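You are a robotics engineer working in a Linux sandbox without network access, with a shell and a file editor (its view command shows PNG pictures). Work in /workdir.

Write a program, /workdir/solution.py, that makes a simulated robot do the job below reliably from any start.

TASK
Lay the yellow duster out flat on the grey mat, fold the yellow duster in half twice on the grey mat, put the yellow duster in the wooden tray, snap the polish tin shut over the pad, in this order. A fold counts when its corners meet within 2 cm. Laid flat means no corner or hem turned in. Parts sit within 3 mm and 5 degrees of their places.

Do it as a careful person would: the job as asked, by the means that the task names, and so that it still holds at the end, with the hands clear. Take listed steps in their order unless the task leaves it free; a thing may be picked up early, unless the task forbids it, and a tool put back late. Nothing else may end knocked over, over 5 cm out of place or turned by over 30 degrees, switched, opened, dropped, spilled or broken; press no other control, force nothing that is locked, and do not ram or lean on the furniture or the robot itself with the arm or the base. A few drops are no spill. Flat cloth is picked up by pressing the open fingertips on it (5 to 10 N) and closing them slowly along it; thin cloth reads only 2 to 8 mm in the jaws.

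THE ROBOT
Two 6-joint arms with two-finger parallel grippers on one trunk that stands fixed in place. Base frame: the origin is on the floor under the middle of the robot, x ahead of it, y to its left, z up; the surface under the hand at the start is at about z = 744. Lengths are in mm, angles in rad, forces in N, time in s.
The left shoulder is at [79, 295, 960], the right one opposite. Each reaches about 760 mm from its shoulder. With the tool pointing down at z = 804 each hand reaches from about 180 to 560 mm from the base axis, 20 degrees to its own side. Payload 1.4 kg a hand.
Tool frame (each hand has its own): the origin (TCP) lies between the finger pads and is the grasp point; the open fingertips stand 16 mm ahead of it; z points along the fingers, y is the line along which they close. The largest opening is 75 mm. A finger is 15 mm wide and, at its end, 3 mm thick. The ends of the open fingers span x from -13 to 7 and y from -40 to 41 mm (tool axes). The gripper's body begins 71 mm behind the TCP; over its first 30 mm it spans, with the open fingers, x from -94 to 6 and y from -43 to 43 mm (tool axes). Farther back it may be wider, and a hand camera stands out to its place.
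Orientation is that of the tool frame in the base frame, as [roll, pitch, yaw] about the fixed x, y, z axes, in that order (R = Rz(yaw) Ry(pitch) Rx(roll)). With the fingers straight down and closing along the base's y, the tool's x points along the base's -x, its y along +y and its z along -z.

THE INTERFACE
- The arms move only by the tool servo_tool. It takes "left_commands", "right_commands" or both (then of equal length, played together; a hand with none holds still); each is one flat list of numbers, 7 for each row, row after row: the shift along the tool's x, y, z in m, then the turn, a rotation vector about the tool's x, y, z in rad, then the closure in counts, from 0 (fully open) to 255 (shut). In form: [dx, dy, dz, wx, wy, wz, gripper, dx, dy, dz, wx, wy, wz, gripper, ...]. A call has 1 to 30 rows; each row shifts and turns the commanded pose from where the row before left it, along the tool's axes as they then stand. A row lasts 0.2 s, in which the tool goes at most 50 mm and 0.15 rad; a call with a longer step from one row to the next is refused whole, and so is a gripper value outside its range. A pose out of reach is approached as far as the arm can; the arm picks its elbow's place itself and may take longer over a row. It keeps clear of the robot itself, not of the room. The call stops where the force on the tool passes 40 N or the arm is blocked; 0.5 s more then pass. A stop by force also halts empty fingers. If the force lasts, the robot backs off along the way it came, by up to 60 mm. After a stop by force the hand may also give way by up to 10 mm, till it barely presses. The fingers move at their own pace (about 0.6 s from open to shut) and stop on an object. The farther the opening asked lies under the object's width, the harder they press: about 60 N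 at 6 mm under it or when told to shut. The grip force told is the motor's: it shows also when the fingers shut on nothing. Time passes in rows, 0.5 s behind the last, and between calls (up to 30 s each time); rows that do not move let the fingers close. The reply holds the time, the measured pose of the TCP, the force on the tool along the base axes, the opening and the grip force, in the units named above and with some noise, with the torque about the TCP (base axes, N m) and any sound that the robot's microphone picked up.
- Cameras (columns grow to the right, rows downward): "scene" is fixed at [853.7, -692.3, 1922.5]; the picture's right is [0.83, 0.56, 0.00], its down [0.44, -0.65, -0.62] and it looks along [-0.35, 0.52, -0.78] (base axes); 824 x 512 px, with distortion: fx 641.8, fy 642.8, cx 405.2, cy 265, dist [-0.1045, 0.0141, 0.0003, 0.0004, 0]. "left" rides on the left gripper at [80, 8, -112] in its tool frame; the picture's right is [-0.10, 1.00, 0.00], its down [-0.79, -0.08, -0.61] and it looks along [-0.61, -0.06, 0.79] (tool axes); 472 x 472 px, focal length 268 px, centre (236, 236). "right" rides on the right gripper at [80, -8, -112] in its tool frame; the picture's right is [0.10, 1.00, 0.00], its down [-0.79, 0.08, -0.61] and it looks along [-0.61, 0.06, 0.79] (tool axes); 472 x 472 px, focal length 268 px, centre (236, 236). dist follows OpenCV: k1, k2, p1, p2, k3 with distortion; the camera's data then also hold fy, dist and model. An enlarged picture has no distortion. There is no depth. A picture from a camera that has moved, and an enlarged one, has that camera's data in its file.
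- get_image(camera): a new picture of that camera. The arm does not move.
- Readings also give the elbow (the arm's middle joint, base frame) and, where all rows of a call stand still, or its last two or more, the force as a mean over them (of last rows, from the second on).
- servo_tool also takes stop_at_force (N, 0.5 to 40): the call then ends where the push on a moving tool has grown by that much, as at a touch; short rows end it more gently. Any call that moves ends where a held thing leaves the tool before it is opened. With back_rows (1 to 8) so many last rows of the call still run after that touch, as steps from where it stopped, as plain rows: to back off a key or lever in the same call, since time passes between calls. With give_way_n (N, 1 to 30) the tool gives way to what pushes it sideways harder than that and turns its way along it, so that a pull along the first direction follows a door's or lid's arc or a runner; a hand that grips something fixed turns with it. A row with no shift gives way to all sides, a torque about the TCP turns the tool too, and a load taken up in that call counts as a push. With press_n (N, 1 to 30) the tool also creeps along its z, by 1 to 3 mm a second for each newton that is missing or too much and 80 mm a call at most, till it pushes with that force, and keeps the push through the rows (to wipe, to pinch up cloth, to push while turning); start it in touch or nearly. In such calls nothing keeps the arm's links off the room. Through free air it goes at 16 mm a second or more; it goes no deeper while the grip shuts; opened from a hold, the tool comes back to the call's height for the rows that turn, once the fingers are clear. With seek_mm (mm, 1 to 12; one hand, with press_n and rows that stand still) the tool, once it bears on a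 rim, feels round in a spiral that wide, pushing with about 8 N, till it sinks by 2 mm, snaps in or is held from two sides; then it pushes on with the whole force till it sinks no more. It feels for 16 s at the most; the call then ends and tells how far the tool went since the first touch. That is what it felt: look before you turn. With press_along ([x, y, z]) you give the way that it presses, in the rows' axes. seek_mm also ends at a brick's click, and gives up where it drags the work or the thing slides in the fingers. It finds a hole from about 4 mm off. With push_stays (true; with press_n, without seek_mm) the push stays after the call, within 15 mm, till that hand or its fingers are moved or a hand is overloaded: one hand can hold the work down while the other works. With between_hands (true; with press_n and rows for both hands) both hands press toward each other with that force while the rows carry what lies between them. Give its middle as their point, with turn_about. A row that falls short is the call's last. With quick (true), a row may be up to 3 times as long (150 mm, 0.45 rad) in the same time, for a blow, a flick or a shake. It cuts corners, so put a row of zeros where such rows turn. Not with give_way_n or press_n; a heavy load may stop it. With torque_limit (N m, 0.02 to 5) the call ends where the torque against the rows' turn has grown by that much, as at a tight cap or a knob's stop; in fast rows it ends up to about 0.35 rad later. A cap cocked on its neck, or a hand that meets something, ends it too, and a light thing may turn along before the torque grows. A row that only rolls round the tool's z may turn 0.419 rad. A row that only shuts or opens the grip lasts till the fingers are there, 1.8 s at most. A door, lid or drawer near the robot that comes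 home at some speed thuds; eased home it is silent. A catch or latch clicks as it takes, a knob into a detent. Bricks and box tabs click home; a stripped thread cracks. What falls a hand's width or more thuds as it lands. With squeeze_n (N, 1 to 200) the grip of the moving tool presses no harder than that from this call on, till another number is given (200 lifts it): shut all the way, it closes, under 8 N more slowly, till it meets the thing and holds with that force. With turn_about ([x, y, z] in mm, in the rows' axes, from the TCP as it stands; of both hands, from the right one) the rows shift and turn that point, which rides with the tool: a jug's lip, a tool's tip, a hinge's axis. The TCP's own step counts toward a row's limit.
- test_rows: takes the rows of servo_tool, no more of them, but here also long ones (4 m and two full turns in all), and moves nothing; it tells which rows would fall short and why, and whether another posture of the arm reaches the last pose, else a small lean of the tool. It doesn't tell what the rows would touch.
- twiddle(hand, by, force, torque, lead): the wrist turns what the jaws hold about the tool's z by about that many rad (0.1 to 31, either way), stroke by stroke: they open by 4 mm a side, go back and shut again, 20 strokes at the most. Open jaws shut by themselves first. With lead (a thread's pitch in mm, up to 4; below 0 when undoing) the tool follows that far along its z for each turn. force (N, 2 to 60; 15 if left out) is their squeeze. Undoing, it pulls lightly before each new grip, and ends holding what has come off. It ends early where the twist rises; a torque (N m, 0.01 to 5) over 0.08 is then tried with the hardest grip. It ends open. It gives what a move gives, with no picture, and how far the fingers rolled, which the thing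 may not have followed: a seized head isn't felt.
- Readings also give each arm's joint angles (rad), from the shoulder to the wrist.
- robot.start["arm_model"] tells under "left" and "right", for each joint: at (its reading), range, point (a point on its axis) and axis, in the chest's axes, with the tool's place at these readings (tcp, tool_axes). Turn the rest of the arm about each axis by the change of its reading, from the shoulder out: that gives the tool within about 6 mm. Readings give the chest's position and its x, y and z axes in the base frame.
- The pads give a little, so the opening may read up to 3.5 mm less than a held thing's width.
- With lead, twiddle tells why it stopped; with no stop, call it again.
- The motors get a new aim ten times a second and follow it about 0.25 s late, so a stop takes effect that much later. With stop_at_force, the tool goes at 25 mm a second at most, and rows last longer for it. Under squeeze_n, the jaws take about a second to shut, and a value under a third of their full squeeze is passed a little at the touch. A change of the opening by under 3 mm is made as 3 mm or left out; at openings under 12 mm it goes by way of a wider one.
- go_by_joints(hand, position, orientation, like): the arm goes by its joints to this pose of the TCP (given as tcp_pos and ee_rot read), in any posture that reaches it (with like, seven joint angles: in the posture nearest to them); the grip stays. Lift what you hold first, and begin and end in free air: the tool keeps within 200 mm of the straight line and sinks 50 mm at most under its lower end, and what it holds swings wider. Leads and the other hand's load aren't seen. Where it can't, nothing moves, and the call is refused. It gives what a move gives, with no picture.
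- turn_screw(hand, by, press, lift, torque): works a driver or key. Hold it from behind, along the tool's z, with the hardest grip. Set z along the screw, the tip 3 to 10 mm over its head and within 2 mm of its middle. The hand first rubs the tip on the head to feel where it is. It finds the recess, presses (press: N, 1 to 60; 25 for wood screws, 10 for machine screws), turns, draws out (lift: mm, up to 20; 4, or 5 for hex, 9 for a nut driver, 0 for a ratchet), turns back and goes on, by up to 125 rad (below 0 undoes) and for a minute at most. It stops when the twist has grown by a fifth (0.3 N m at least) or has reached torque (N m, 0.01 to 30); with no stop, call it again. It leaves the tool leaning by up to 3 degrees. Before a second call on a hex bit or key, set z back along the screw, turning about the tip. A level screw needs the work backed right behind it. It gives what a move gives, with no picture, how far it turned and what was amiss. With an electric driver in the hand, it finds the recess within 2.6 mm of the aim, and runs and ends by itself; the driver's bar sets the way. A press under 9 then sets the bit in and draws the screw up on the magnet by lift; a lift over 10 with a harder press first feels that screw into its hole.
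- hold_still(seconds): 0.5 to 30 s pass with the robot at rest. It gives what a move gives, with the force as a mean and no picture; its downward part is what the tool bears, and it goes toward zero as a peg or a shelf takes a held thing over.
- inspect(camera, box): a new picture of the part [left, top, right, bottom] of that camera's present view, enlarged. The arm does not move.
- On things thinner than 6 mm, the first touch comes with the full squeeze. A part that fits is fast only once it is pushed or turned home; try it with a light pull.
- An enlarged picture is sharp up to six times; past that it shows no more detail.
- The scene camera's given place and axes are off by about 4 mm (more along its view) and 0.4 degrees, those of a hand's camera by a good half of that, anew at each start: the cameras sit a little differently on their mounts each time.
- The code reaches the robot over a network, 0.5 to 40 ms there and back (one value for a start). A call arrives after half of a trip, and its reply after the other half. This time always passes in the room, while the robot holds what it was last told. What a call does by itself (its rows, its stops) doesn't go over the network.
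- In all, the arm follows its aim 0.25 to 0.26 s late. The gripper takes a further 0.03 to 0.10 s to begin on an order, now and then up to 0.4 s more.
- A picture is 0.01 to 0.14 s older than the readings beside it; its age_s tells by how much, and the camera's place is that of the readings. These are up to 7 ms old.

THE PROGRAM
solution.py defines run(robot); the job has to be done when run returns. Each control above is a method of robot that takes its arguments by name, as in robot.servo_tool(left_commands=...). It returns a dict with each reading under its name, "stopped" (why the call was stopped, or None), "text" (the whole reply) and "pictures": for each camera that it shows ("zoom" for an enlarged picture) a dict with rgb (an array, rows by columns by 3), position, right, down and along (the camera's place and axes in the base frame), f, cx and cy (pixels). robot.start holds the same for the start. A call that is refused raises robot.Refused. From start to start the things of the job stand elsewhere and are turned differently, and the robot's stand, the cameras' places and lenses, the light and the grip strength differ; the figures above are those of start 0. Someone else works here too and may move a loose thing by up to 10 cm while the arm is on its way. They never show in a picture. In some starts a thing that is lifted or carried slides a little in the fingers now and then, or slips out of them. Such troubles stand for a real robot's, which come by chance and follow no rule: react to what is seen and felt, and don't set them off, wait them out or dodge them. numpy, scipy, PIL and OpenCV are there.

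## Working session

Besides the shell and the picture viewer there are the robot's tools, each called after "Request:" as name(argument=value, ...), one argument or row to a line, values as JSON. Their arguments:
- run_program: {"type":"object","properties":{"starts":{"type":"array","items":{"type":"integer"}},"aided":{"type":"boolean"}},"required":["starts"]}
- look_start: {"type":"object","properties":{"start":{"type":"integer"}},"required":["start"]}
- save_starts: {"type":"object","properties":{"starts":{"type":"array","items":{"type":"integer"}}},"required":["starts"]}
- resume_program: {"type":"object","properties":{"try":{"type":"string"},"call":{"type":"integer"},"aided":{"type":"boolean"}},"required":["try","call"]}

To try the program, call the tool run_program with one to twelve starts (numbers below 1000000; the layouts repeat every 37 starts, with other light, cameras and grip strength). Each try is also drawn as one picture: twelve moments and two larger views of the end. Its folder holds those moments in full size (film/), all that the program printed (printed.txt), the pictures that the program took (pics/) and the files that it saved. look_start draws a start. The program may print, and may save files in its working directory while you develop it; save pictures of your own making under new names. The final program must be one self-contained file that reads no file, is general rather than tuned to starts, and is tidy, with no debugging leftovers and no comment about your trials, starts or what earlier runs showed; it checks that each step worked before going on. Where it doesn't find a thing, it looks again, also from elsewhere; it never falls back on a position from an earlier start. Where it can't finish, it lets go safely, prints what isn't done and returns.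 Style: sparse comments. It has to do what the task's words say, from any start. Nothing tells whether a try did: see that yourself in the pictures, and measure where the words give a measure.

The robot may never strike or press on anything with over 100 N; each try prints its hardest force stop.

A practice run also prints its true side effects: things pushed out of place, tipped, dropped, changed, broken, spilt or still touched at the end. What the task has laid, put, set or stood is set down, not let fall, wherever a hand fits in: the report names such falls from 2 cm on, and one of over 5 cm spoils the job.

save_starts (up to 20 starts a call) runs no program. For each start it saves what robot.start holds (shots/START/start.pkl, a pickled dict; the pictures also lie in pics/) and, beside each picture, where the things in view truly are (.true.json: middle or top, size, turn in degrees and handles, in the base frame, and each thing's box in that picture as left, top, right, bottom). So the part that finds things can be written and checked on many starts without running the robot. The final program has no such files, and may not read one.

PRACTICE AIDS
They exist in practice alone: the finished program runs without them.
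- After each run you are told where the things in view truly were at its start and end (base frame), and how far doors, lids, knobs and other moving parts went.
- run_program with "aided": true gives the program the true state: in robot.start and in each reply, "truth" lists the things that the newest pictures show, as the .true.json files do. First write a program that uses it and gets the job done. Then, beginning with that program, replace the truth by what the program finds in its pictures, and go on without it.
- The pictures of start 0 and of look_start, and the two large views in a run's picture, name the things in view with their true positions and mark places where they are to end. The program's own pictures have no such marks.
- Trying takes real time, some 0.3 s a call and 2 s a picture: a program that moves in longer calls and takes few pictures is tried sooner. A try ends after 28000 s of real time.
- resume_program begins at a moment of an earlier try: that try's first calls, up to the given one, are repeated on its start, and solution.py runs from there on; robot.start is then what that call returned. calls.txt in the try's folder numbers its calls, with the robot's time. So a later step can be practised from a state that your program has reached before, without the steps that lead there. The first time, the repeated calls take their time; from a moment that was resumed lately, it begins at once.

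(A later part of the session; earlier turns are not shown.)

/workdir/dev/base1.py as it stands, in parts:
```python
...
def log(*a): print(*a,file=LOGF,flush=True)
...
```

View /workdir/view/a.jpg

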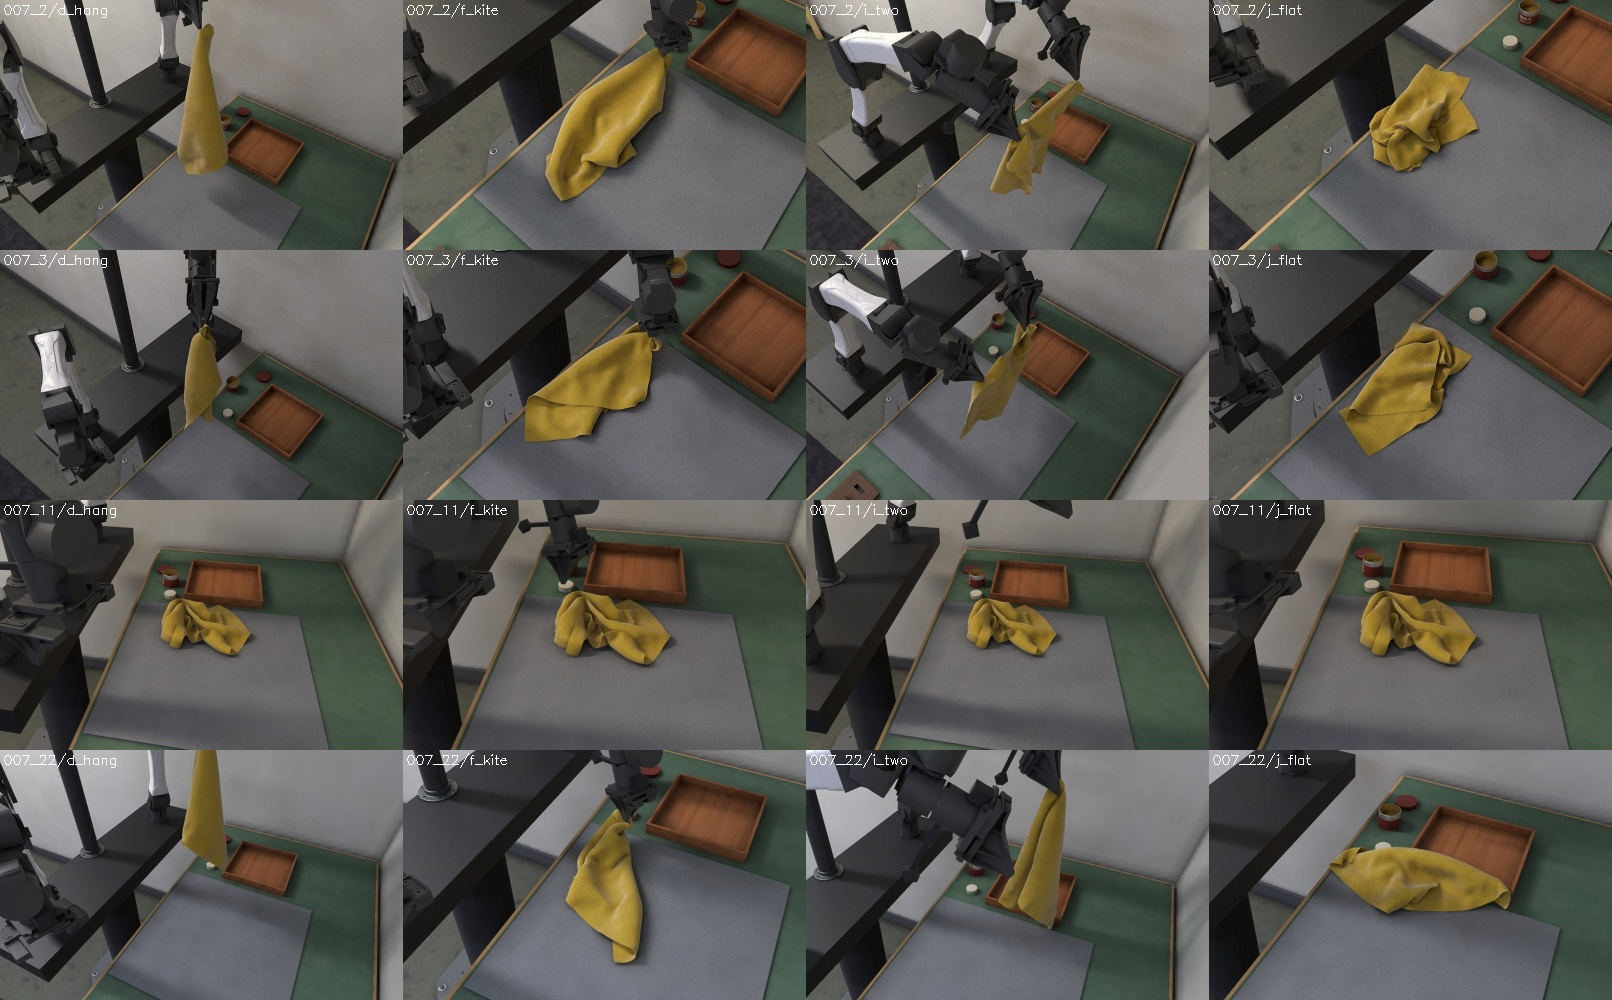

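```bash
mkdir -p /workdir/src && cd /workdir && cat > src/00_geometry.py <<'EOF'
"""Lay out, fold and stow the duster, then snap the polish tin shut over its pad.

Lengths are in mm. A pose is (tip, R): the point between the fingertips and the tool's axes.
"""
import itertools

import cv2
import numpy as np
from scipy.ndimage import map_coordinates
from scipy.optimize import least_squares
from scipy.spatial.transform import Rotation

LEFT, RIGHT = HANDS = ('left', 'right')
TABLE_Z, MAT_Z = 740.0, 744.0
MAT_HALF = np.array([238.0, 248.0])
SIDE = 355.0
ARM_BASE = {LEFT: np.array([60.0, 300.0, 960.0]), RIGHT: np.array([60.0, -300.0, 960.0])}
TIP = np.array([0.0, 0.0, 16.0])
UP = np.array([0.0, 0.0, 1.0])
FULL_GAP = 75.0


class Setback(Exception):
    """A step did not work; it may be tried again."""


# ---------------------------------------------------------------- geometry

def vec(*values):
    return np.array(values, float)


def at(point, z):
    return vec(point[0], point[1], z)


def norm(v):
    return float(np.linalg.norm(v))


def unit(v):
    return v / (norm(v) + 1e-9)


def heading(v):
    return float(np.arctan2(v[1], v[0]))


def toward(angle):
    return vec(np.cos(angle), np.sin(angle))


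def across(v):
    return vec(-v[1], v[0])


def wrap(angle, period=2 * np.pi):
    return (angle + period / 2) % period - period / 2


def turn(rotvec):
    return cv2.Rodrigues(np.asarray(rotvec, float))[0]


def turn_between(R0, R1):
    return Rotation.from_matrix(R0.T @ R1).as_rotvec()


def tool(azimuth, tilt=0.0, spin=0.0):
    """Fingers down, leaning toward the azimuth; without spin they close across it."""
    return turn([0, 0, azimuth]) @ turn([0, np.pi - tilt, 0]) @ turn([0, 0, spin])


def bearing(hand, point):
    return heading(point[:2] - ARM_BASE[hand][:2])


def posture(hand, tip, R):
    """A point on each joint's axis, the axes, and the margin to the arm's limits."""
    upper, fore, link = 264.0, 252.2, 74.0
    wrist = tip - R @ (TIP + [44, 0, 166.3])
    swing = bearing(hand, wrist)
    plane = turn([0, 0, swing])
    out, hinge = plane[:, 0], plane[:, 1]
    M = plane.T @ R
    pitch = np.arctan2(M[0, 2], M[2, 2]) % (2 * np.pi)
    yaw, roll = np.arcsin(np.clip(-M[1, 2], -1, 1)), np.arctan2(M[1, 0], M[1, 1])
    shoulder = ARM_BASE[hand] + 20 * out
    knuckle = wrist - link * (np.sin(pitch) * out + np.cos(pitch) * UP)
    span = knuckle - shoulder
    bend = np.arccos(np.clip((span @ span - upper ** 2 - fore ** 2) / (2 * upper * fore), -1, 1))
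    lift = np.arctan2(span @ out, span[2]) - np.arctan2(fore * np.sin(bend), upper + fore * np.cos(bend))
    elbow = shoulder + upper * (np.sin(lift) * out + np.cos(lift) * UP)
    bend += 0.2402
    margin = min((upper + fore - 4 - norm(span)) / 200, 2.06 - lift, lift + 1.536, 3.054 - bend,
                 1.536 - abs(pitch - lift - bend), 1.536 - abs(yaw), 2.06 - abs(roll), 1.9 - abs(swing))
    points = [ARM_BASE[hand], shoulder, elbow, knuckle, wrist, wrist]
    axes = [UP, hinge, hinge, hinge, np.cos(pitch) * out - np.sin(pitch) * UP, R[:, 2]]
    return points, axes, margin


def leaned(hand, tip, R, margin=0.06):
    """R, leaned away from the shoulder as far as it takes to reach the tip; None if nothing does."""
    axis = at(-across(toward(bearing(hand, tip))), 0)
    for angle in np.arange(0, 1.7, 0.03):
        candidate = turn(axis * angle) @ R
        if posture(hand, tip, candidate)[2] > margin:
            return candidate
    return None


def with_offsets(hand, tip, R, offsets):
    """The pose that results from turning each joint by its offset."""
    points, axes, _ = posture(hand, tip, R)
    for point, axis, offset in reversed(list(zip(points, axes, offsets))):
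        step = turn(axis * offset)
        tip, R = point + step @ (tip - point), step @ R
    return tip, R


class Frame:
    """A place and a turn on the table."""

    def __init__(self, origin, yaw):
        self.origin, self.yaw = np.array(origin[:2], float), float(yaw)
        self.x = toward(yaw)
        self.y = across(self.x)

    def world(self, local):
        return self.origin + np.asarray(local, float) @ np.array([self.x, self.y])

    def local(self, world):
        return (np.asarray(world, float)[..., :2] - self.origin) @ np.array([self.x, self.y]).T


EOF
cat > src/10_camera.py <<'EOF'
# ---------------------------------------------------------------- pictures

class View:
    """A picture with its camera."""

    def __init__(self, picture):
        self.rgb = picture['rgb']
        self.position = np.array(picture['position'], float)
        self.axes = np.array([picture['right'], picture['down'], picture['along']], float)
        self.focal = vec(picture['f'], picture.get('fy', picture['f']))
        self.centre = vec(picture['cx'], picture['cy']) - 0.5
        self.dist = list(picture.get('dist', (0, 0)))[:2]
        self.hidden = np.zeros(self.rgb.shape[:2], bool)
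        logs = np.log(cv2.GaussianBlur(self.rgb.astype(np.float32), (0, 0), 0.8) + 4)
        self.red, self.blue, self.light = logs[..., 0] - logs[..., 1], logs[..., 2] - logs[..., 1], logs[..., 1]

    def moved(self, rotation, pivot, shift):
        other = object.__new__(View)
        other.__dict__.update(self.__dict__)
        other.position = pivot + rotation @ (self.position - pivot) + shift
        other.axes = self.axes @ rotation.T
        return other

    def stretch(self, flat):
        r2 = np.minimum((flat ** 2).sum(-1, keepdims=True), 2)
        return 1 + self.dist[0] * r2 + self.dist[1] * r2 ** 2

    def project(self, points):
        local = (np.asarray(points, float) - self.position) @ self.axes.T
        flat = local[..., :2] / np.maximum(local[..., 2:], 1)
        return flat * self.stretch(flat) * self.focal + self.centre

    def rays(self, pixels):
        seen = flat = (np.asarray(pixels, float) - self.centre) / self.focal
        for _ in range(4):
            flat = seen / self.stretch(flat)
        return flat @ self.axes[:2] + self.axes[2]

    def ground(self, pixels, z):
        rays = self.rays(pixels)
        return (self.position + rays * (z - self.position[2]) / rays[..., 2:])[..., :2]

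    def sample(self, image, points):
        """The image's values where a grid of points appears; nan outside the picture."""
        pixels = np.clip(self.project(points), -9, 9999).astype(np.float32)
        return cv2.remap(image.astype(np.float32), pixels, None, cv2.INTER_LINEAR, borderValue=np.nan)

    def hide(self, points, margin):
        """Marks the convex body with these corners as standing in the way."""
        depth = (points - self.position) @ self.axes[2] - 10
        front, back = points[depth > 0], points[depth <= 0]
        if len(front):
            share = depth[depth > 0][:, None] / (depth[depth > 0][:, None] - depth[depth <= 0])
            cut = front[:, None] + share[..., None] * (back - front[:, None])
            hull = cv2.convexHull(np.round(self.project(np.vstack([front, *cut]))).astype(np.int32))
            body = np.zeros(self.hidden.shape, np.uint8)
            cv2.fillConvexPoly(body, hull, 1)
            self.hidden |= grown(body, margin)

    def yellow(self):
        return (self.blue < -0.33) & (self.red < -0.55 * self.blue) & (self.red > -0.02)

    def green(self):
        return (self.red < -0.11) & (self.blue < -0.03)

    def grey(self):
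        return (abs(self.red) < 0.13) & (self.blue > -0.06) & (self.blue < 0.25)

    def wooden(self):
        return (self.red > 0.25) & (self.blue < -0.25) & (self.red > -0.65 * self.blue)


def disc(radius):
    return cv2.getStructuringElement(cv2.MORPH_ELLIPSE, (2 * int(radius) + 1,) * 2)


def grown(mask, radius):
    return cv2.dilate(mask.astype(np.uint8), disc(radius)) > 0


def shrunk(mask, radius):
    return cv2.erode(mask.astype(np.uint8), disc(radius)) > 0


def largest(mask):
    count, labels, stats, _ = cv2.connectedComponentsWithStats(mask.astype(np.uint8))
    return labels == 1 + np.argmax(stats[1:, cv2.CC_STAT_AREA]) if count > 1 else mask


class Grid:
    """A square top view of the table; columns run along the frame's x, rows along its y."""

    def __init__(self, frame, half, cell):
        self.frame, self.cell = frame, cell
        self.ticks = np.arange(-half, half + cell / 2, cell)
        self.points = frame.world(np.dstack(np.meshgrid(self.ticks, self.ticks)))

    def level(self, z):
        return np.dstack([self.points, np.full(self.points.shape[:2], z)])

    def place(self, cells):
        return self.frame.world(self.ticks[0] + self.cell * np.asarray(cells, float))


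def box_mean(image, half, cell):
    return cv2.blur(image, tuple(2 * int(round(h / cell)) + 1 for h in half), borderType=cv2.BORDER_CONSTANT)


def rough_mat(view):
    """The grey rectangle that the green table top surrounds."""
    cell, ring = 6, 36
    green, grey = view.green(), view.grey()
    share = np.prod(MAT_HALF) / np.prod(MAT_HALF + ring)
    best = (-np.inf, None)
    for yaw in np.radians(np.arange(-60, 31, 3)):
        grid = Grid(Frame((480, -100), yaw), 700, cell)
        is_green, is_grey = (np.nan_to_num(view.sample(m, grid.level(MAT_Z))) for m in (green, grey))
        inside = box_mean(is_green, MAT_HALF, cell)
        around = (box_mean(is_green, MAT_HALF + ring, cell) - share * inside) / (1 - share)
        score = around - 5 * inside + box_mean(is_grey, MAT_HALF, cell)
        row, column = np.unravel_index(np.argmax(score), score.shape)
        if score[row, column] > best[0]:
            best = (score[row, column], Frame(grid.place((column, row)), yaw))
    return best[1]


def mat_rim(mat, eye):
    """Points along the mat's outline as it appears from the eye, and their outward directions."""
    points, normals = [], []
    for axis, sign in itertools.product((0, 1), (-1, 1)):
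        normal = sign * (mat.x, mat.y)[axis]
        middle = mat.origin + normal * MAT_HALF[axis]
        z = TABLE_Z if (eye[:2] - middle) @ normal > 0 else MAT_Z
        for step in np.linspace(-1, 1, 39) * (MAT_HALF[1 - axis] - 8):
            points.append(at(middle + step * across(normal), z))
            normals.append(at(normal, 0))
    return np.array(points), np.array(normals)


def match_rim(view, mat, reach):
    """Seeks the step from grey to green within reach (px) of the mat's expected outline."""
    points, normals = mat_rim(mat, view.position)
    pixels = view.project(points)
    along = view.project(points + np.cross(UP, normals)) - pixels
    out = along[:, ::-1] * [1, -1] / (np.linalg.norm(along, axis=1, keepdims=True) + 1e-9)
    out *= np.sign(((view.project(points + normals) - pixels) * out).sum(1))[:, None]
    steps = np.arange(-reach - 3, reach + 3.1, 0.5)
    probes = pixels[:, None] + out[:, None] * steps[:, None]

    def read(image, outside=np.nan):
        return map_coordinates(image.astype(np.float32), [probes[..., 1], probes[..., 0]], order=1, cval=outside)

    tint, light = read(view.red + view.blue), read(view.light)
    fits = (read(view.grey() & ~view.hidden)[:, :-12] > 0.5) & (read(view.green())[:, 12:] > 0.5)
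    fits &= light[:, :-12] > light[:, 12:] - 0.1
    drop = np.where(fits, (tint[:, :-4] - tint[:, 4:])[:, 4:-4], 0)
    peak = drop.max(1, keepdims=True)
    weight = np.clip(drop - 0.6 * peak, 0, None) * (abs(np.arange(drop.shape[1]) - drop.argmax(1)[:, None]) < 5)
    shift = (weight * steps[6:-6]).sum(1) / (weight.sum(1) + 1e-9)
    good = (peak[:, 0] > 0.1) & ((points - view.position) @ view.axes[2] > 30)
    return good, (pixels + out * shift[:, None])[good], out[good]


def fit_to_rim(model, spread, reaches, noise):
    """Finds the parameters at which each (view, mat) of model(parameters) shows the rim where it is expected."""
    guess = np.zeros(len(spread))
    for reach in reaches:
        matches = [match_rim(view, mat, reach) for view, mat in model(guess * spread)]
        scale = max(reach / 6, noise)

        def misfit(x):
            errors = np.concatenate([((view.project(mat_rim(mat, view.position)[0][good]) - pixels) * out).sum(1)
                                     for (view, mat), (good, pixels, out) in zip(model(x * spread), matches)])
            return np.r_[np.sign(errors) * np.sqrt(np.log1p((errors / scale) ** 2)) / 2, x]

        result = least_squares(misfit, guess, max_nfev=15)
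        guess = result.x
    return guess * spread, int((abs(result.fun[:-len(spread)]) < 0.5).sum())


EOF
cat > dev/lib.py <<'EOF'
import glob,pickle,json,time,sys,os
for _f in sorted(glob.glob('/workdir/src/*.py')): exec(compile(open(_f).read(),_f,'exec'))
np.set_printoptions(linewidth=200,suppress=True,precision=1)
def truth(s): return {x['name']+('_t' if 'top' in x else ''):x for x in json.load(open(f'/workdir/shots/{s}/pics/000_scene.true.json'))['things']}
def shot(s): return pickle.load(open(f'/workdir/shots/{s}/start.pkl','rb'))
EOF
cat > dev/t1.py <<'EOF'
exec(open('/workdir/dev/lib.py').read())
for s in range(37):
    v=View(shot(s)['pictures']['scene']); T=truth(s); t=time.time()
    m=rough_mat(v); t1=time.time()-t
    def model(x): return [(v.moved(turn(x[:3]),v.position,x[3:6]),Frame(m.origin+x[6:8],m.yaw+x[8]))]
    x,n=fit_to_rim(model,vec(*[.005]*3,*[4]*3,30,30,.1),(10,5,3),.5)
    f=model(x)[0][1]; tm=T.get('grey mat_t')
    print(s,m.origin-tm['top'][:2],round(np.degrees(m.yaw)),f.origin-tm['top'][:2],round(np.degrees(f.yaw),2),tm['yaw'],n,np.degrees(x[:3]),x[3:6],round(t1,1),round(time.time()-t,1))
EOF
python3 dev/t1.py
```

```text
0 [ 3. -7.] 0 [  9.4 -12. ] -0.06 -90.0 71 [-0.2 -0.   0. ] [-0.1  0.1 -1.9] 0.3 0.5
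1 [-17. -11.] 0 [ -8.8 -10.2] 0.07 -90.0 78 [-0.  -0.1  0. ] [-0.1 -0.  -0.4] 0.3 0.5
2 [-3.  3.] 0 [ 5.8 -7.9] -0.02 -90.0 67 [-0.4 -0.2  0. ] [-0.2  0.2 -5.7] 0.3 0.5
3 [-1. -7.] 0 [  4.2 -14.9] 0.18 -90.0 82 [-0.4 -0.1 -0. ] [-0.1  0.1 -5.5] 0.3 0.5
4 [3. 1.] 0 [ 9.6 -2.9] -0.39 -90.0 104 [-0.1  0.   0. ] [-0.1  0.1 -2.4] 0.3 0.5
5 [ 5. 15.] 0 [ 5.  -1.7] -0.2 -90.0 107 [-0.5  0.1 -0. ] [ 0.   0.3 -4.3] 0.3 0.6
6 [ 5. -7.] 0 [8.4 2.9] 0.27 -90.0 116 [ 0.2 -0.   0. ] [-0.1 -0.2 -2.8] 0.3 0.5
7 [-5.  7.] 0 [-1.9 -0.4] 0.02 -90.0 64 [-0.3 -0.1  0. ] [-0.1  0.1 -3.3] 0.3 0.5
8 [  3. -19.] 0 [ 9.2 -3.5] -0.27 -90.0 116 [ 0.3 -0.   0. ] [-0.1 -0.3  1.7] 0.3 0.5
9 [ 5. 13.] 0 [5.2 7.1] -0.23 -90.0 102 [-0.1  0.1 -0. ] [-0.   0.1  1.5] 0.3 0.5
10 [-5.  7.] 0 [ 2.1 -5.7] 0.41 -90.0 57 [-0.4 -0.  -0. ] [-0.1  0.2 -4.8] 0.3 0.5
11 [-1. -3.] 0 [-1.9 -5.8] 0.24 -90.0 109 [-0.2  0.  -0. ] [ 0.   0.1 -4.3] 0.3 0.5
12 [-483.  477.] 0 [-488.2  477. ] 0.07 -90.0 18 [-0. -0. -0.] [ 0.1  0.  -0.1] 0.3 0.5
13 [-1. -7.] 0 [  5.5 -14. ] 0.09 -90.0 78 [-0.2 -0.1 -0. ] [-0.1  0.1 -5.5] 0.3 0.5
14 [-483.  449.] 0 [-486.1  449. ] -0.1 -90.0 4 [-0. -0. -0.] [ 0.1 -0.  -0. ] 0.3 0.5
15 [-475.  477.] 0 [-474.8  477. ] -0.5 -90.0 20 [0. 0. 0.] [-0.  0.  0.] 0.3 0.5
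16 [ 1. -9.] 0 [ 5.6 -4.1] 0.13 -90.0 77 [0.  0.2 0. ] [-0.1 -0.1  1.1] 0.3 0.5
17 [9. 7.] 0 [ 7.4 -5.1] -0.25 -90.0 116 [-0.5  0.  -0. ] [ 0.   0.2 -4.5] 0.3 0.5
18 [1. 1.] 0 [ 4.6 -8.8] -0.05 -90.0 86 [-0.4 -0.2  0. ] [-0.1  0.2 -5.5] 0.3 0.5
19 [  1. -11.] 0 [  5.1 -15.8] -0.0 -90.0 90 [-0.2  0.   0. ] [-0.1  0.1 -5.4] 0.3 0.5
20 [-3. -7.] 0 [ 0.3 -5.2] -0.19 -90.0 77 [-0. -0.  0.] [-0.1 -0.  -0.5] 0.3 0.5
21 [ 3. -1.] 0 [8.3 0.9] -0.44 -90.0 121 [-0.1 -0.2  0. ] [-0.1 -0.   0.2] 0.3 0.5
22 [ 5. -5.] 0 [ 8.4 -8.5] -0.08 -90.0 83 [-0.2 -0.   0. ] [-0.1  0.1 -1.3] 0.3 0.5
23 [-5.  1.] 0 [ 0.5 -4.4] 0.03 -90.0 91 [-0.3  0.   0. ] [-0.1  0.1  0.9] 0.3 0.5
24 [-1. -1.] 0 [ 7.3 -5.2] 0.03 -90.0 54 [-0.3 -0.2  0. ] [-0.1  0.1 -6.3] 0.3 0.5
25 [-483.  453.] 0 [-486.6  453. ] -0.09 -90.0 5 [-0. -0. -0.] [ 0.1  0.  -0. ] 0.3 0.4
26 [  5. -21.] 0 [ 7.2 -8.6] 0.02 -90.0 92 [0.2 0.3 0. ] [-0.  -0.2  1.4] 0.3 0.5
27 [-3.  1.] 0 [ 3.7 -7.9] 0.01 -90.0 68 [-0.3 -0.1  0. ] [-0.1  0.2 -4.1] 0.3 0.5
28 [-1.9 -1.3] -45 [ 1.2 -2.5] -45.3 -135.0 36 [-0.1  0.   0. ] [-0.1  0.  -1.2] 0.3 0.6
29 [-5. 15.] 0 [-1.1  1.9] 0.08 -90.0 93 [-0.4  0.1  0. ] [-0.1  0.2 -1.7] 0.3 0.5
30 [-498.   502.3] 3 [-492.8  502.3] -0.09 -90.0 20 [0. 0. 0.] [-0.1  0.   0.1] 0.3 0.5
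31 [-5.  1.] 0 [ 1.9 -5.8] -0.19 -90.0 64 [-0.3 -0.1  0. ] [-0.1  0.1 -5.3] 0.3 0.5
32 [-489.  535.] 0 [-489.  535.] 0.0 -90.0 0 [0. 0. 0.] [0. 0. 0.] 0.3 0.4
33 [-477.  523.] 0 [-478.6  523. ] -0.37 -90.0 20 [-0. -0. -0.] [ 0. -0. -0.] 0.3 0.5
34 [-5.  1.] 0 [-0.1  1.1] -0.08 -90.0 78 [-0.1 -0.   0. ] [-0.1 -0.  -2.7] 0.3 0.5
35 [-11.   1.] 0 [-9.9 -4.7] 0.06 -90.0 112 [-0.1 -0.1  0. ] [-0.   0.1 -4.1] 0.3 0.5
36 [5. 3.] 0 [11.  -5.2] -0.36 -90.0 78 [-0.3 -0.1 -0. ] [-0.1  0.1 -6.6] 0.3 0.5
```

```bash
cd /workdir && sed -i 's/MAT_HALF = np.array(\[238.0, 248.0\])/MAT_HALF = np.array([240.0, 250.0])/' src/00_geometry.py && cat > dev/t2.py <<'EOF'
exec(open('/workdir/dev/lib.py').read())
E=[]
for s in range(37):
    if s==28: continue
    v=View(shot(s)['pictures']['scene']); T=truth(s); tm=T['grey mat_t']; m=Frame(tm['top'],0)
    good,px,out=match_rim(v,m,10); P,N=mat_rim(m,v.position); P=P[good];N=N[good]
    G=np.array([v.ground(u,744) for u in px]); d=((G-P[:,:2])*N[:,:2]).sum(1)
    row=[]
    for n in ((-1,0),(1,0),(0,-1),(0,1)):
        k=N[:,:2]@n>.9; row.append(np.median(d[k]) if k.sum()>4 else np.nan)
    E.append(row); print(s,v.position,np.array(row))
E=np.array(E); print(np.nanmean(E,0),np.nanstd(E,0),np.nanmean(E[:,0]+E[:,1]),np.nanmean(E[:,2]+E[:,3]))
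ims=[]
for s in (12,14,30,32,28,11):
    v=View(shot(s)['pictures']['scene']); g=Grid(Frame((480,-100),0),700,4); L=g.level(744)
    im=np.dstack([np.nan_to_num(v.sample(v.rgb[...,c],L)) for c in (2,1,0)]).astype(np.uint8)
    k=np.dstack([np.nan_to_num(v.sample(m,L))*255 for m in (v.grey(),v.green(),v.wooden()|v.yellow())]).astype(np.uint8)
    ims.append(np.vstack([im,k]))
cv2.imwrite('view/a.jpg',np.hstack(ims))
EOF
python3 dev/t2.py
```

```text
0 [ 853.7 -692.3 1922.5] [ nan  6.7  7.1 -8.4]
1 [ 912.5 -841.9 1852.8] [  nan -11.4   8.4  -9.9]
2 [ 800.8 -510.8 1582.6] [nan 1.5 0.2 3.4]
3 [ 821.6 -589.9 1957.6] [ nan -0.7  5.4 -3.4]
4 [  583.4 -1125.7  1613.6] [-9.8  9.   0.4  0.4]
5 [  540.9 -1029.6  1628.4] [ -4.8   7.5 -12.6  23.2]
6 [ 812.   349.4 1645.8] [ nan  5.7  4.3 -2.6]
7 [ 779.  -750.2 1465.5] [ nan -4.6 -5.6  9.4]
8 [  666.6 -1088.7  1567.1] [  nan   6.7  12.3 -19.9]
9 [ 787.2  433.6 1667.5] [  nan   6.  -14.3   8.5]
10 [ 683.6 -732.9 1462.4] [ nan -0.5 -1.   9.6]
11 [ 493.5 -800.4 1355.9] [ 1.9 -1.2  0.8  5.2]
12 [ 846.7 -420.9 1636.6] [ nan  3.5 -1.5  5.4]
13 [ 802.9 -392.  1660.1] [ nan  1.1  9.6 -9.3]
14 [ 793.3 -554.5 1605. ] [ nan  5.  -3.5  6.3]
15 [ 742.4 -475.6 1618.8] [-10.5  10.4   4.2  -4.9]
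16 [ 928.  -366.4 1640.4] [ nan  6.2  2.9 -7.7]
17 [ 534.7 -845.1 1423.8] [-6.7  9.3 -4.2 13.1]
18 [ 645.7 -580.3 1679.7] [nan 1.7 1.  1. ]
19 [ 577.1 -546.9 1622.7] [-4.9  5.8 10.6 -8.6]
20 [ 691.3 -533.  1656.8] [ nan -2.   2.6 -6.1]
21 [ 424.5 -726.9 1508.1] [-7.8  4.3 -3.2  1.1]
22 [ 661.2 -601.6 1474.9] [-8.8  7.   4.5 -3.7]
23 [ 678.2 -801.6 1440.7] [-2.8 -0.7  0.5  1.3]
24 [ 801.9 -471.8 1617.9] [ nan  2.7 -1.6  3.9]
25 [ 742.8 -490.9 1623.5] [nan 2.3 0.4 1.6]
26 [ 824.8 -987.6 1549.5] [  nan  10.   16.7 -23. ]
27 [ 706.3 -679.  1567.8] [nan 1.5 1.3 1.6]
29 [ 564.3 -742.6 1367.9] [-0.1 -0.4 -7.6 14.8]
30 [ 742.9 -569.2 1592.8] [ nan -1.7  3.1  0.1]
31 [ 808.4 -395.1 1679.5] [ nan -0.5 -1.1  1.4]
32 [ 748.4 -515.  1684. ] [ nan -5.5  3.2 -2.8]
33 [ 857.4 -491.9 1651.8] [ nan  4.7  2.7 -4.9]
34 [ 831.9 -352.8 1664. ] [ nan -2.7 -5.3  3.6]
35 [ 597.8 -721.4 1554.8] [ 10.6 -12.    1.2   0.1]
36 [ 816.5 -429.4 1604.2] [ nan  8.6 -2.4  3.9]
[-4.   2.3  1.1  0.1] [5.9 5.4 6.2 8.8] -0.4493488944391996 1.2079766335554822
```

View /workdir/view/a.jpg

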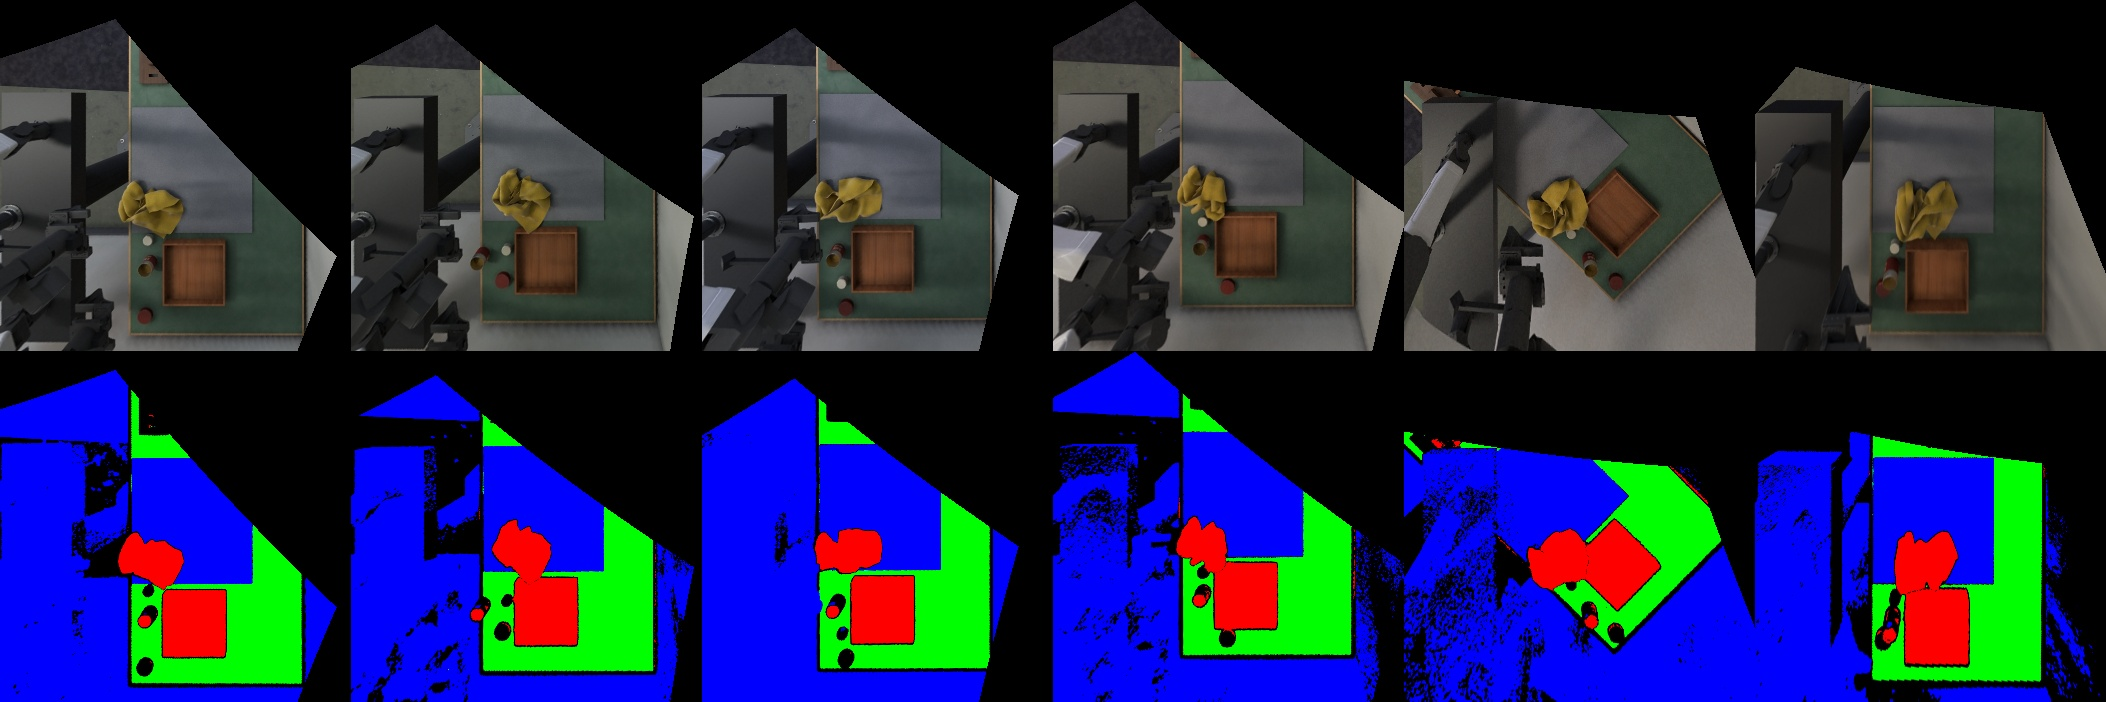

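```bash
cd /workdir && python3 - <<'EOF'
s=open('src/10_camera.py').read()
s=s.replace("""    green, grey = view.green(), view.grey()
""","""    green = grown(shrunk(view.green(), 3), 3)
    table = np.zeros(green.shape, np.uint8)
    if green.any():
        cv2.fillConvexPoly(table, cv2.convexHull(cv2.findNonZero(green.astype(np.uint8))), 1)
    grey = (view.grey() | view.yellow()) & (table > 0)
""")
s=s.replace("score = around - 5 * inside + box_mean(is_grey, MAT_HALF, cell)","score = around - 3 * inside + 2 * box_mean(is_grey, MAT_HALF, cell)")
open('src/10_camera.py','w').write(s)
EOF
python3 dev/t1.py; cat start0/pics/000_left.json; python3 - <<'EOF'
import pickle
L=pickle.load(open('/workdir/runs/007_start2/log.pkl','rb'))
for n,r,l in L[:12]:
    print(n,[k for k in r if k not in('truth',)][:40] if n.startswith('servo 5') else '', r.get('stopped'))
print(L[2][1]['text'])
for n,r,l in L:
    if n.startswith(('img','zoom')): print(n,list(r.keys()),r['pictures'].keys(),r['text'][:300]); 
EOF
```

```text
0 [-1.1 -4.5] -3 [ 6.3 -3.7] -0.16 -90.0 71 [ 0.1 -0.  -0. ] [-0.1 -0.   1.3] 0.3 0.5
1 [-17.  -5.] 0 [-11.5  -1.8] 0.04 -90.0 78 [ 0.2 -0.   0. ] [-0.1 -0.1  2.1] 0.3 0.5
2 [-3. -3.] 0 [ 2.7 -2.6] -0.07 -90.0 68 [-0.2 -0.1  0. ] [-0.1 -0.  -2.4] 0.3 0.5
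3 [-1. -7.] 0 [-0.5 -6.9] 0.11 -90.0 82 [-0.1 -0.   0. ] [-0.  -0.  -1.4] 0.3 0.5
4 [9. 7.] 0 [9.2 4.7] -0.4 -90.0 105 [0. 0. 0.] [-0.   0.   2.2] 0.3 0.5
5 [ 5. 15.] 0 [4.2 6. ] -0.18 -90.0 109 [-0.4  0.1 -0. ] [0.  0.2 1. ] 0.3 0.5
6 [ 5. -1.] 0 [ 5.5 -3.5] 0.26 -90.0 115 [ 0. -0. -0.] [-0.   0.  -0.1] 0.3 0.5
7 [-5. 13.] 0 [-3.6  5.2] -0.01 -90.0 64 [-0.1 -0.1 -0. ] [-0.   0.1 -1.2] 0.3 0.5
8 [ 3. -7.] 0 [7.6 3.4] -0.3 -90.0 116 [0.4 0.  0. ] [-0.1 -0.2  2.7] 0.3 0.5
9 [ 5. 19.] 0 [2.5 0.6] -0.24 -90.0 102 [-0.4  0.2 -0. ] [0.  0.3 4.3] 0.3 0.5
10 [-5.  7.] 0 [ 0.1 -0.7] 0.37 -90.0 57 [-0.2 -0.   0. ] [-0.1  0.1 -2.7] 0.3 0.5
11 [-1.  3.] 0 [-2.  -0.3] 0.24 -90.0 110 [-0.2  0.  -0. ] [ 0.   0.1 -0. ] 0.3 0.4
12 [3. 3.] 0 [ 4.4 -1.1] 0.07 -90.0 67 [-0.2 -0.  -0. ] [-0.   0.1 -3.8] 0.3 0.4
13 [ -1. -13.] 0 [  1. -10.] 0.03 -90.0 78 [-0. -0.  0.] [-0.  -0.1 -0.4] 0.3 0.4
14 [ 3. -1.] 0 [5.  0.8] -0.14 -90.0 60 [-0.2 -0.   0. ] [-0.  -0.  -2.4] 0.3 0.4
15 [ 3.5 -4. ] -3 [ 8.8 -5.2] -0.26 -90.0 56 [-0.1  0.1 -0. ] [-0.1  0.   0.6] 0.3 0.5
16 [ 1. -9.] 0 [1.  0.3] 0.04 -90.0 75 [0.2 0.3 0. ] [ 0.  -0.2  5.4] 0.3 0.5
17 [9. 7.] 0 [7.7 0. ] -0.24 -90.0 117 [-0.4  0.  -0. ] [0.  0.1 0.8] 0.3 0.5
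18 [1. 1.] 0 [ 3.4 -3.2] -0.09 -90.0 83 [-0.2 -0.1  0. ] [-0.   0.1 -0.9] 0.3 0.5
19 [ 1. -5.] 0 [  4.9 -10.3] -0.02 -90.0 91 [-0.  0.  0.] [-0.1  0.1 -1. ] 0.3 0.5
20 [ -3. -13.] 0 [-2.2  0.4] -0.25 -90.0 77 [0.2 0.  0. ] [-0.  -0.2  3.3] 0.3 0.4
21 [3. 5.] 0 [10.6  5.5] -0.41 -90.0 122 [-0.1 -0.3  0. ] [-0.1 -0.   5.8] 0.3 0.4
22 [  5. -11.] 0 [ 6.7 -3.9] -0.06 -90.0 83 [-0.1  0.   0. ] [-0.  -0.1  3.3] 0.3 0.5
23 [-5.  1.] 0 [-0.8  0.8] 0.01 -90.0 85 [-0.2  0.   0. ] [-0.1  0.   4. ] 0.3 0.6
24 [-1.  5.] 0 [ 3.6 -0.2] -0.05 -90.0 54 [-0.1 -0.1 -0. ] [-0.1  0.1 -2.4] 0.3 0.5
25 [-3. -3.] 0 [ 1.8 -2. ] 0.0 -90.0 57 [-0.1  0.   0. ] [-0.1 -0.  -0.9] 0.3 0.6
26 [  5. -15.] 0 [ 4.9 -1.9] 0.03 -90.0 92 [0.4 0.3 0. ] [ 0.  -0.2  2.6] 0.3 0.5
27 [-3.  1.] 0 [ 1.7 -2.3] -0.03 -90.0 68 [-0.1 -0.   0. ] [-0.1  0.1 -1.4] 0.3 0.5
28 [-1.9 -1.3] -45 [0.6 1.1] -45.34 -135.0 38 [ 0. -0.  0.] [-0. -0.  1.] 0.3 0.5
29 [-5. 15.] 0 [-2.7  7.1] 0.08 -90.0 91 [-0.3  0.2  0. ] [-0.   0.1  2.2] 0.3 0.5
30 [-7. -1.] 0 [-0.6 -5.9] -0.11 -90.0 71 [-0.2 -0.1  0. ] [-0.1  0.1 -1.9] 0.3 0.5
31 [-5. -5.] 0 [-1.4 -1.1] -0.23 -90.0 63 [-0.1  0.   0. ] [-0.1 -0.1 -0.8] 0.3 0.5
32 [-9. -5.] 0 [-5.2 -3.9] -0.08 -90.0 58 [-0. -0.  0.] [-0.1 -0.  -0.6] 0.3 0.5
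33 [  3. -11.] 0 [ 2.1 -2.6] -0.29 -90.0 71 [0.1 0.1 0. ] [ 0.  -0.2  1.4] 0.3 0.5
34 [-5.  1.] 0 [-3.8  6.3] -0.15 -90.0 78 [0.1 0.1 0. ] [-0.  -0.1  1.7] 0.3 0.5
35 [-11.   1.] 0 [-10.5  -0.1] 0.08 -90.0 118 [-0.1 -0.1  0. ] [-0.   0.   2.1] 0.3 0.5
36 [ 5. -3.] 0 [ 7.4 -0.2] -0.4 -90.0 78 [-0.1  0.   0. ] [-0.  -0.  -2.4] 0.3 0.5
{"position": [255.6, 219.2, 1078.7], "right": [0.1027, 0.9947, 0.0029], "down": [0.7824, -0.0825, 0.6172], "along": [0.6142, -0.0611, -0.7867], "f": 267.6, "cx": 236.0, "cy": 236.0, "age_s": 0.052}servo 9 {}  None
servo 12 {}  None
servo 5 {'press_n': 6, 'press_along': [0.315, 0.0, 0.949]} ['stopped', 'text', 'time_s', 'left_tcp_pos', 'left_ee_rot', 'left_contact_force', 'left_mean force', 'left_torque', 'left_finger_gap', 'left_grasp_force', 'left_joint angles', 'left_elbow', 'right_tcp_pos', 'right_ee_rot', 'right_contact_force', 'right_mean force', 'right_torque', 'right_finger_gap', 'right_grasp_force', 'right_joint angles', 'right_elbow', "left joints allow a turn about the tool's z of", 'chest position', 'chest axes', 'pictures'] None
img left  None
servo 6 {'press_n': 6, 'press_along': [0.315, 0.0, 0.949]}  None
img left  None
servo 20 {}  None
img scene  None
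zoom scene  None
img left  None
servo 26 {}  None
img scene  None
time_s: 7.0
left_tcp_pos: [558.7, 67.1, 765.3]
left_ee_rot: [-3.141, 0.326, 2.71]
left_contact_force: [-1.5, 1.7, 4.9]
left_mean force: [0.02, 0.15, 5.13]
left_torque: [-0.06, 0.04, 0.01]
left_finger_gap: 45.2
left_grasp_force: 0.0
left_joint angles: [0.436, 1.21, 0.0, 0.785, 0.82, 1.573, 0.005]
left_elbow: [302.1, 187.0, 1052.9]
right_tcp_pos: [254.6, -417.8, 1016.7]
right_ee_rot: [-3.14, 0.195, 2.84]
right_contact_force: [-0.5, -0.1, -0.8]
right_mean force: [-0.51, 0.3, -0.6]
right_torque: [-0.02, 0.02, -0.01]
right_finger_gap: 75.0
right_grasp_force: 0.1
right_joint angles: [-0.532, -0.173, 0.0, 1.82, 1.302, 1.527, -0.225]
right_elbow: [38.0, -287.1, 1220.2]
left joints allow a turn about the tool's z of: [2.094, -2.094]
chest position: [-0.2, 0.1, 960.0]
chest axes: [[1.0, 0.0, 0.0001], [0.0, 1.0, 0.0], [-0.0001, 0.0, 1.0]]
img left ['stopped', 'text', 'taken', 'truth', 'pictures'] dict_keys(['left']) taken
img left ['stopped', 'text', 'taken', 'truth', 'pictures'] dict_keys(['left']) taken
img scene ['stopped', 'text', 'taken', 'truth', 'pictures'] dict_keys(['scene']) taken
zoom scene ['stopped', 'text', '1.00 times; it has an f, cx and cy of its own', 'truth', 'pictures'] dict_keys(['zoom']) 1.00 times; it has an f, cx and cy of its own
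img left ['stopped', 'text', 'taken', 'truth', 'pictures'] dict_keys(['left']) taken
img scene ['stopped', 'text', 'taken', 'truth', 'pictures'] dict_keys(['scene']) taken
zoom scene ['stopped', 'text', '1.63 times; it has an f, cx and cy of its own', 'truth', 'pictures'] dict_keys(['zoom']) 1.63 times; it has an f, cx and cy of its own
img right ['stopped', 'text', 'taken', 'truth', 'pictures'] dict_keys(['right']) taken
img right ['stopped', 'text', 'taken', 'truth', 'pictures'] dict_keys(['right']) taken
img right ['stopped', 'text', 'taken', 'truth', 'pictures'] dict_keys(['right']) taken
img scene ['stopped', 'text', 'taken', 'truth', 'pictures'] dict_keys(['scene']) taken
zoom scene ['stopped', 'text', '0.94 times; it has an f, cx and cy of its own', 'truth', 'pictures'] dict_keys(['zoom']) 0.94 times; it has an f, cx and cy of its own
img scene ['stopped', 'text', 'taken', 'truth', 'pictures'] dict_keys(['scene']) taken
zoom scene ['stopped', 'text', '1.63 times; it has an f, cx and cy of its own', 'truth', 'pictures'] dict_keys(['zoom']) 1.63 times; it has an f, cx and cy of its own
```

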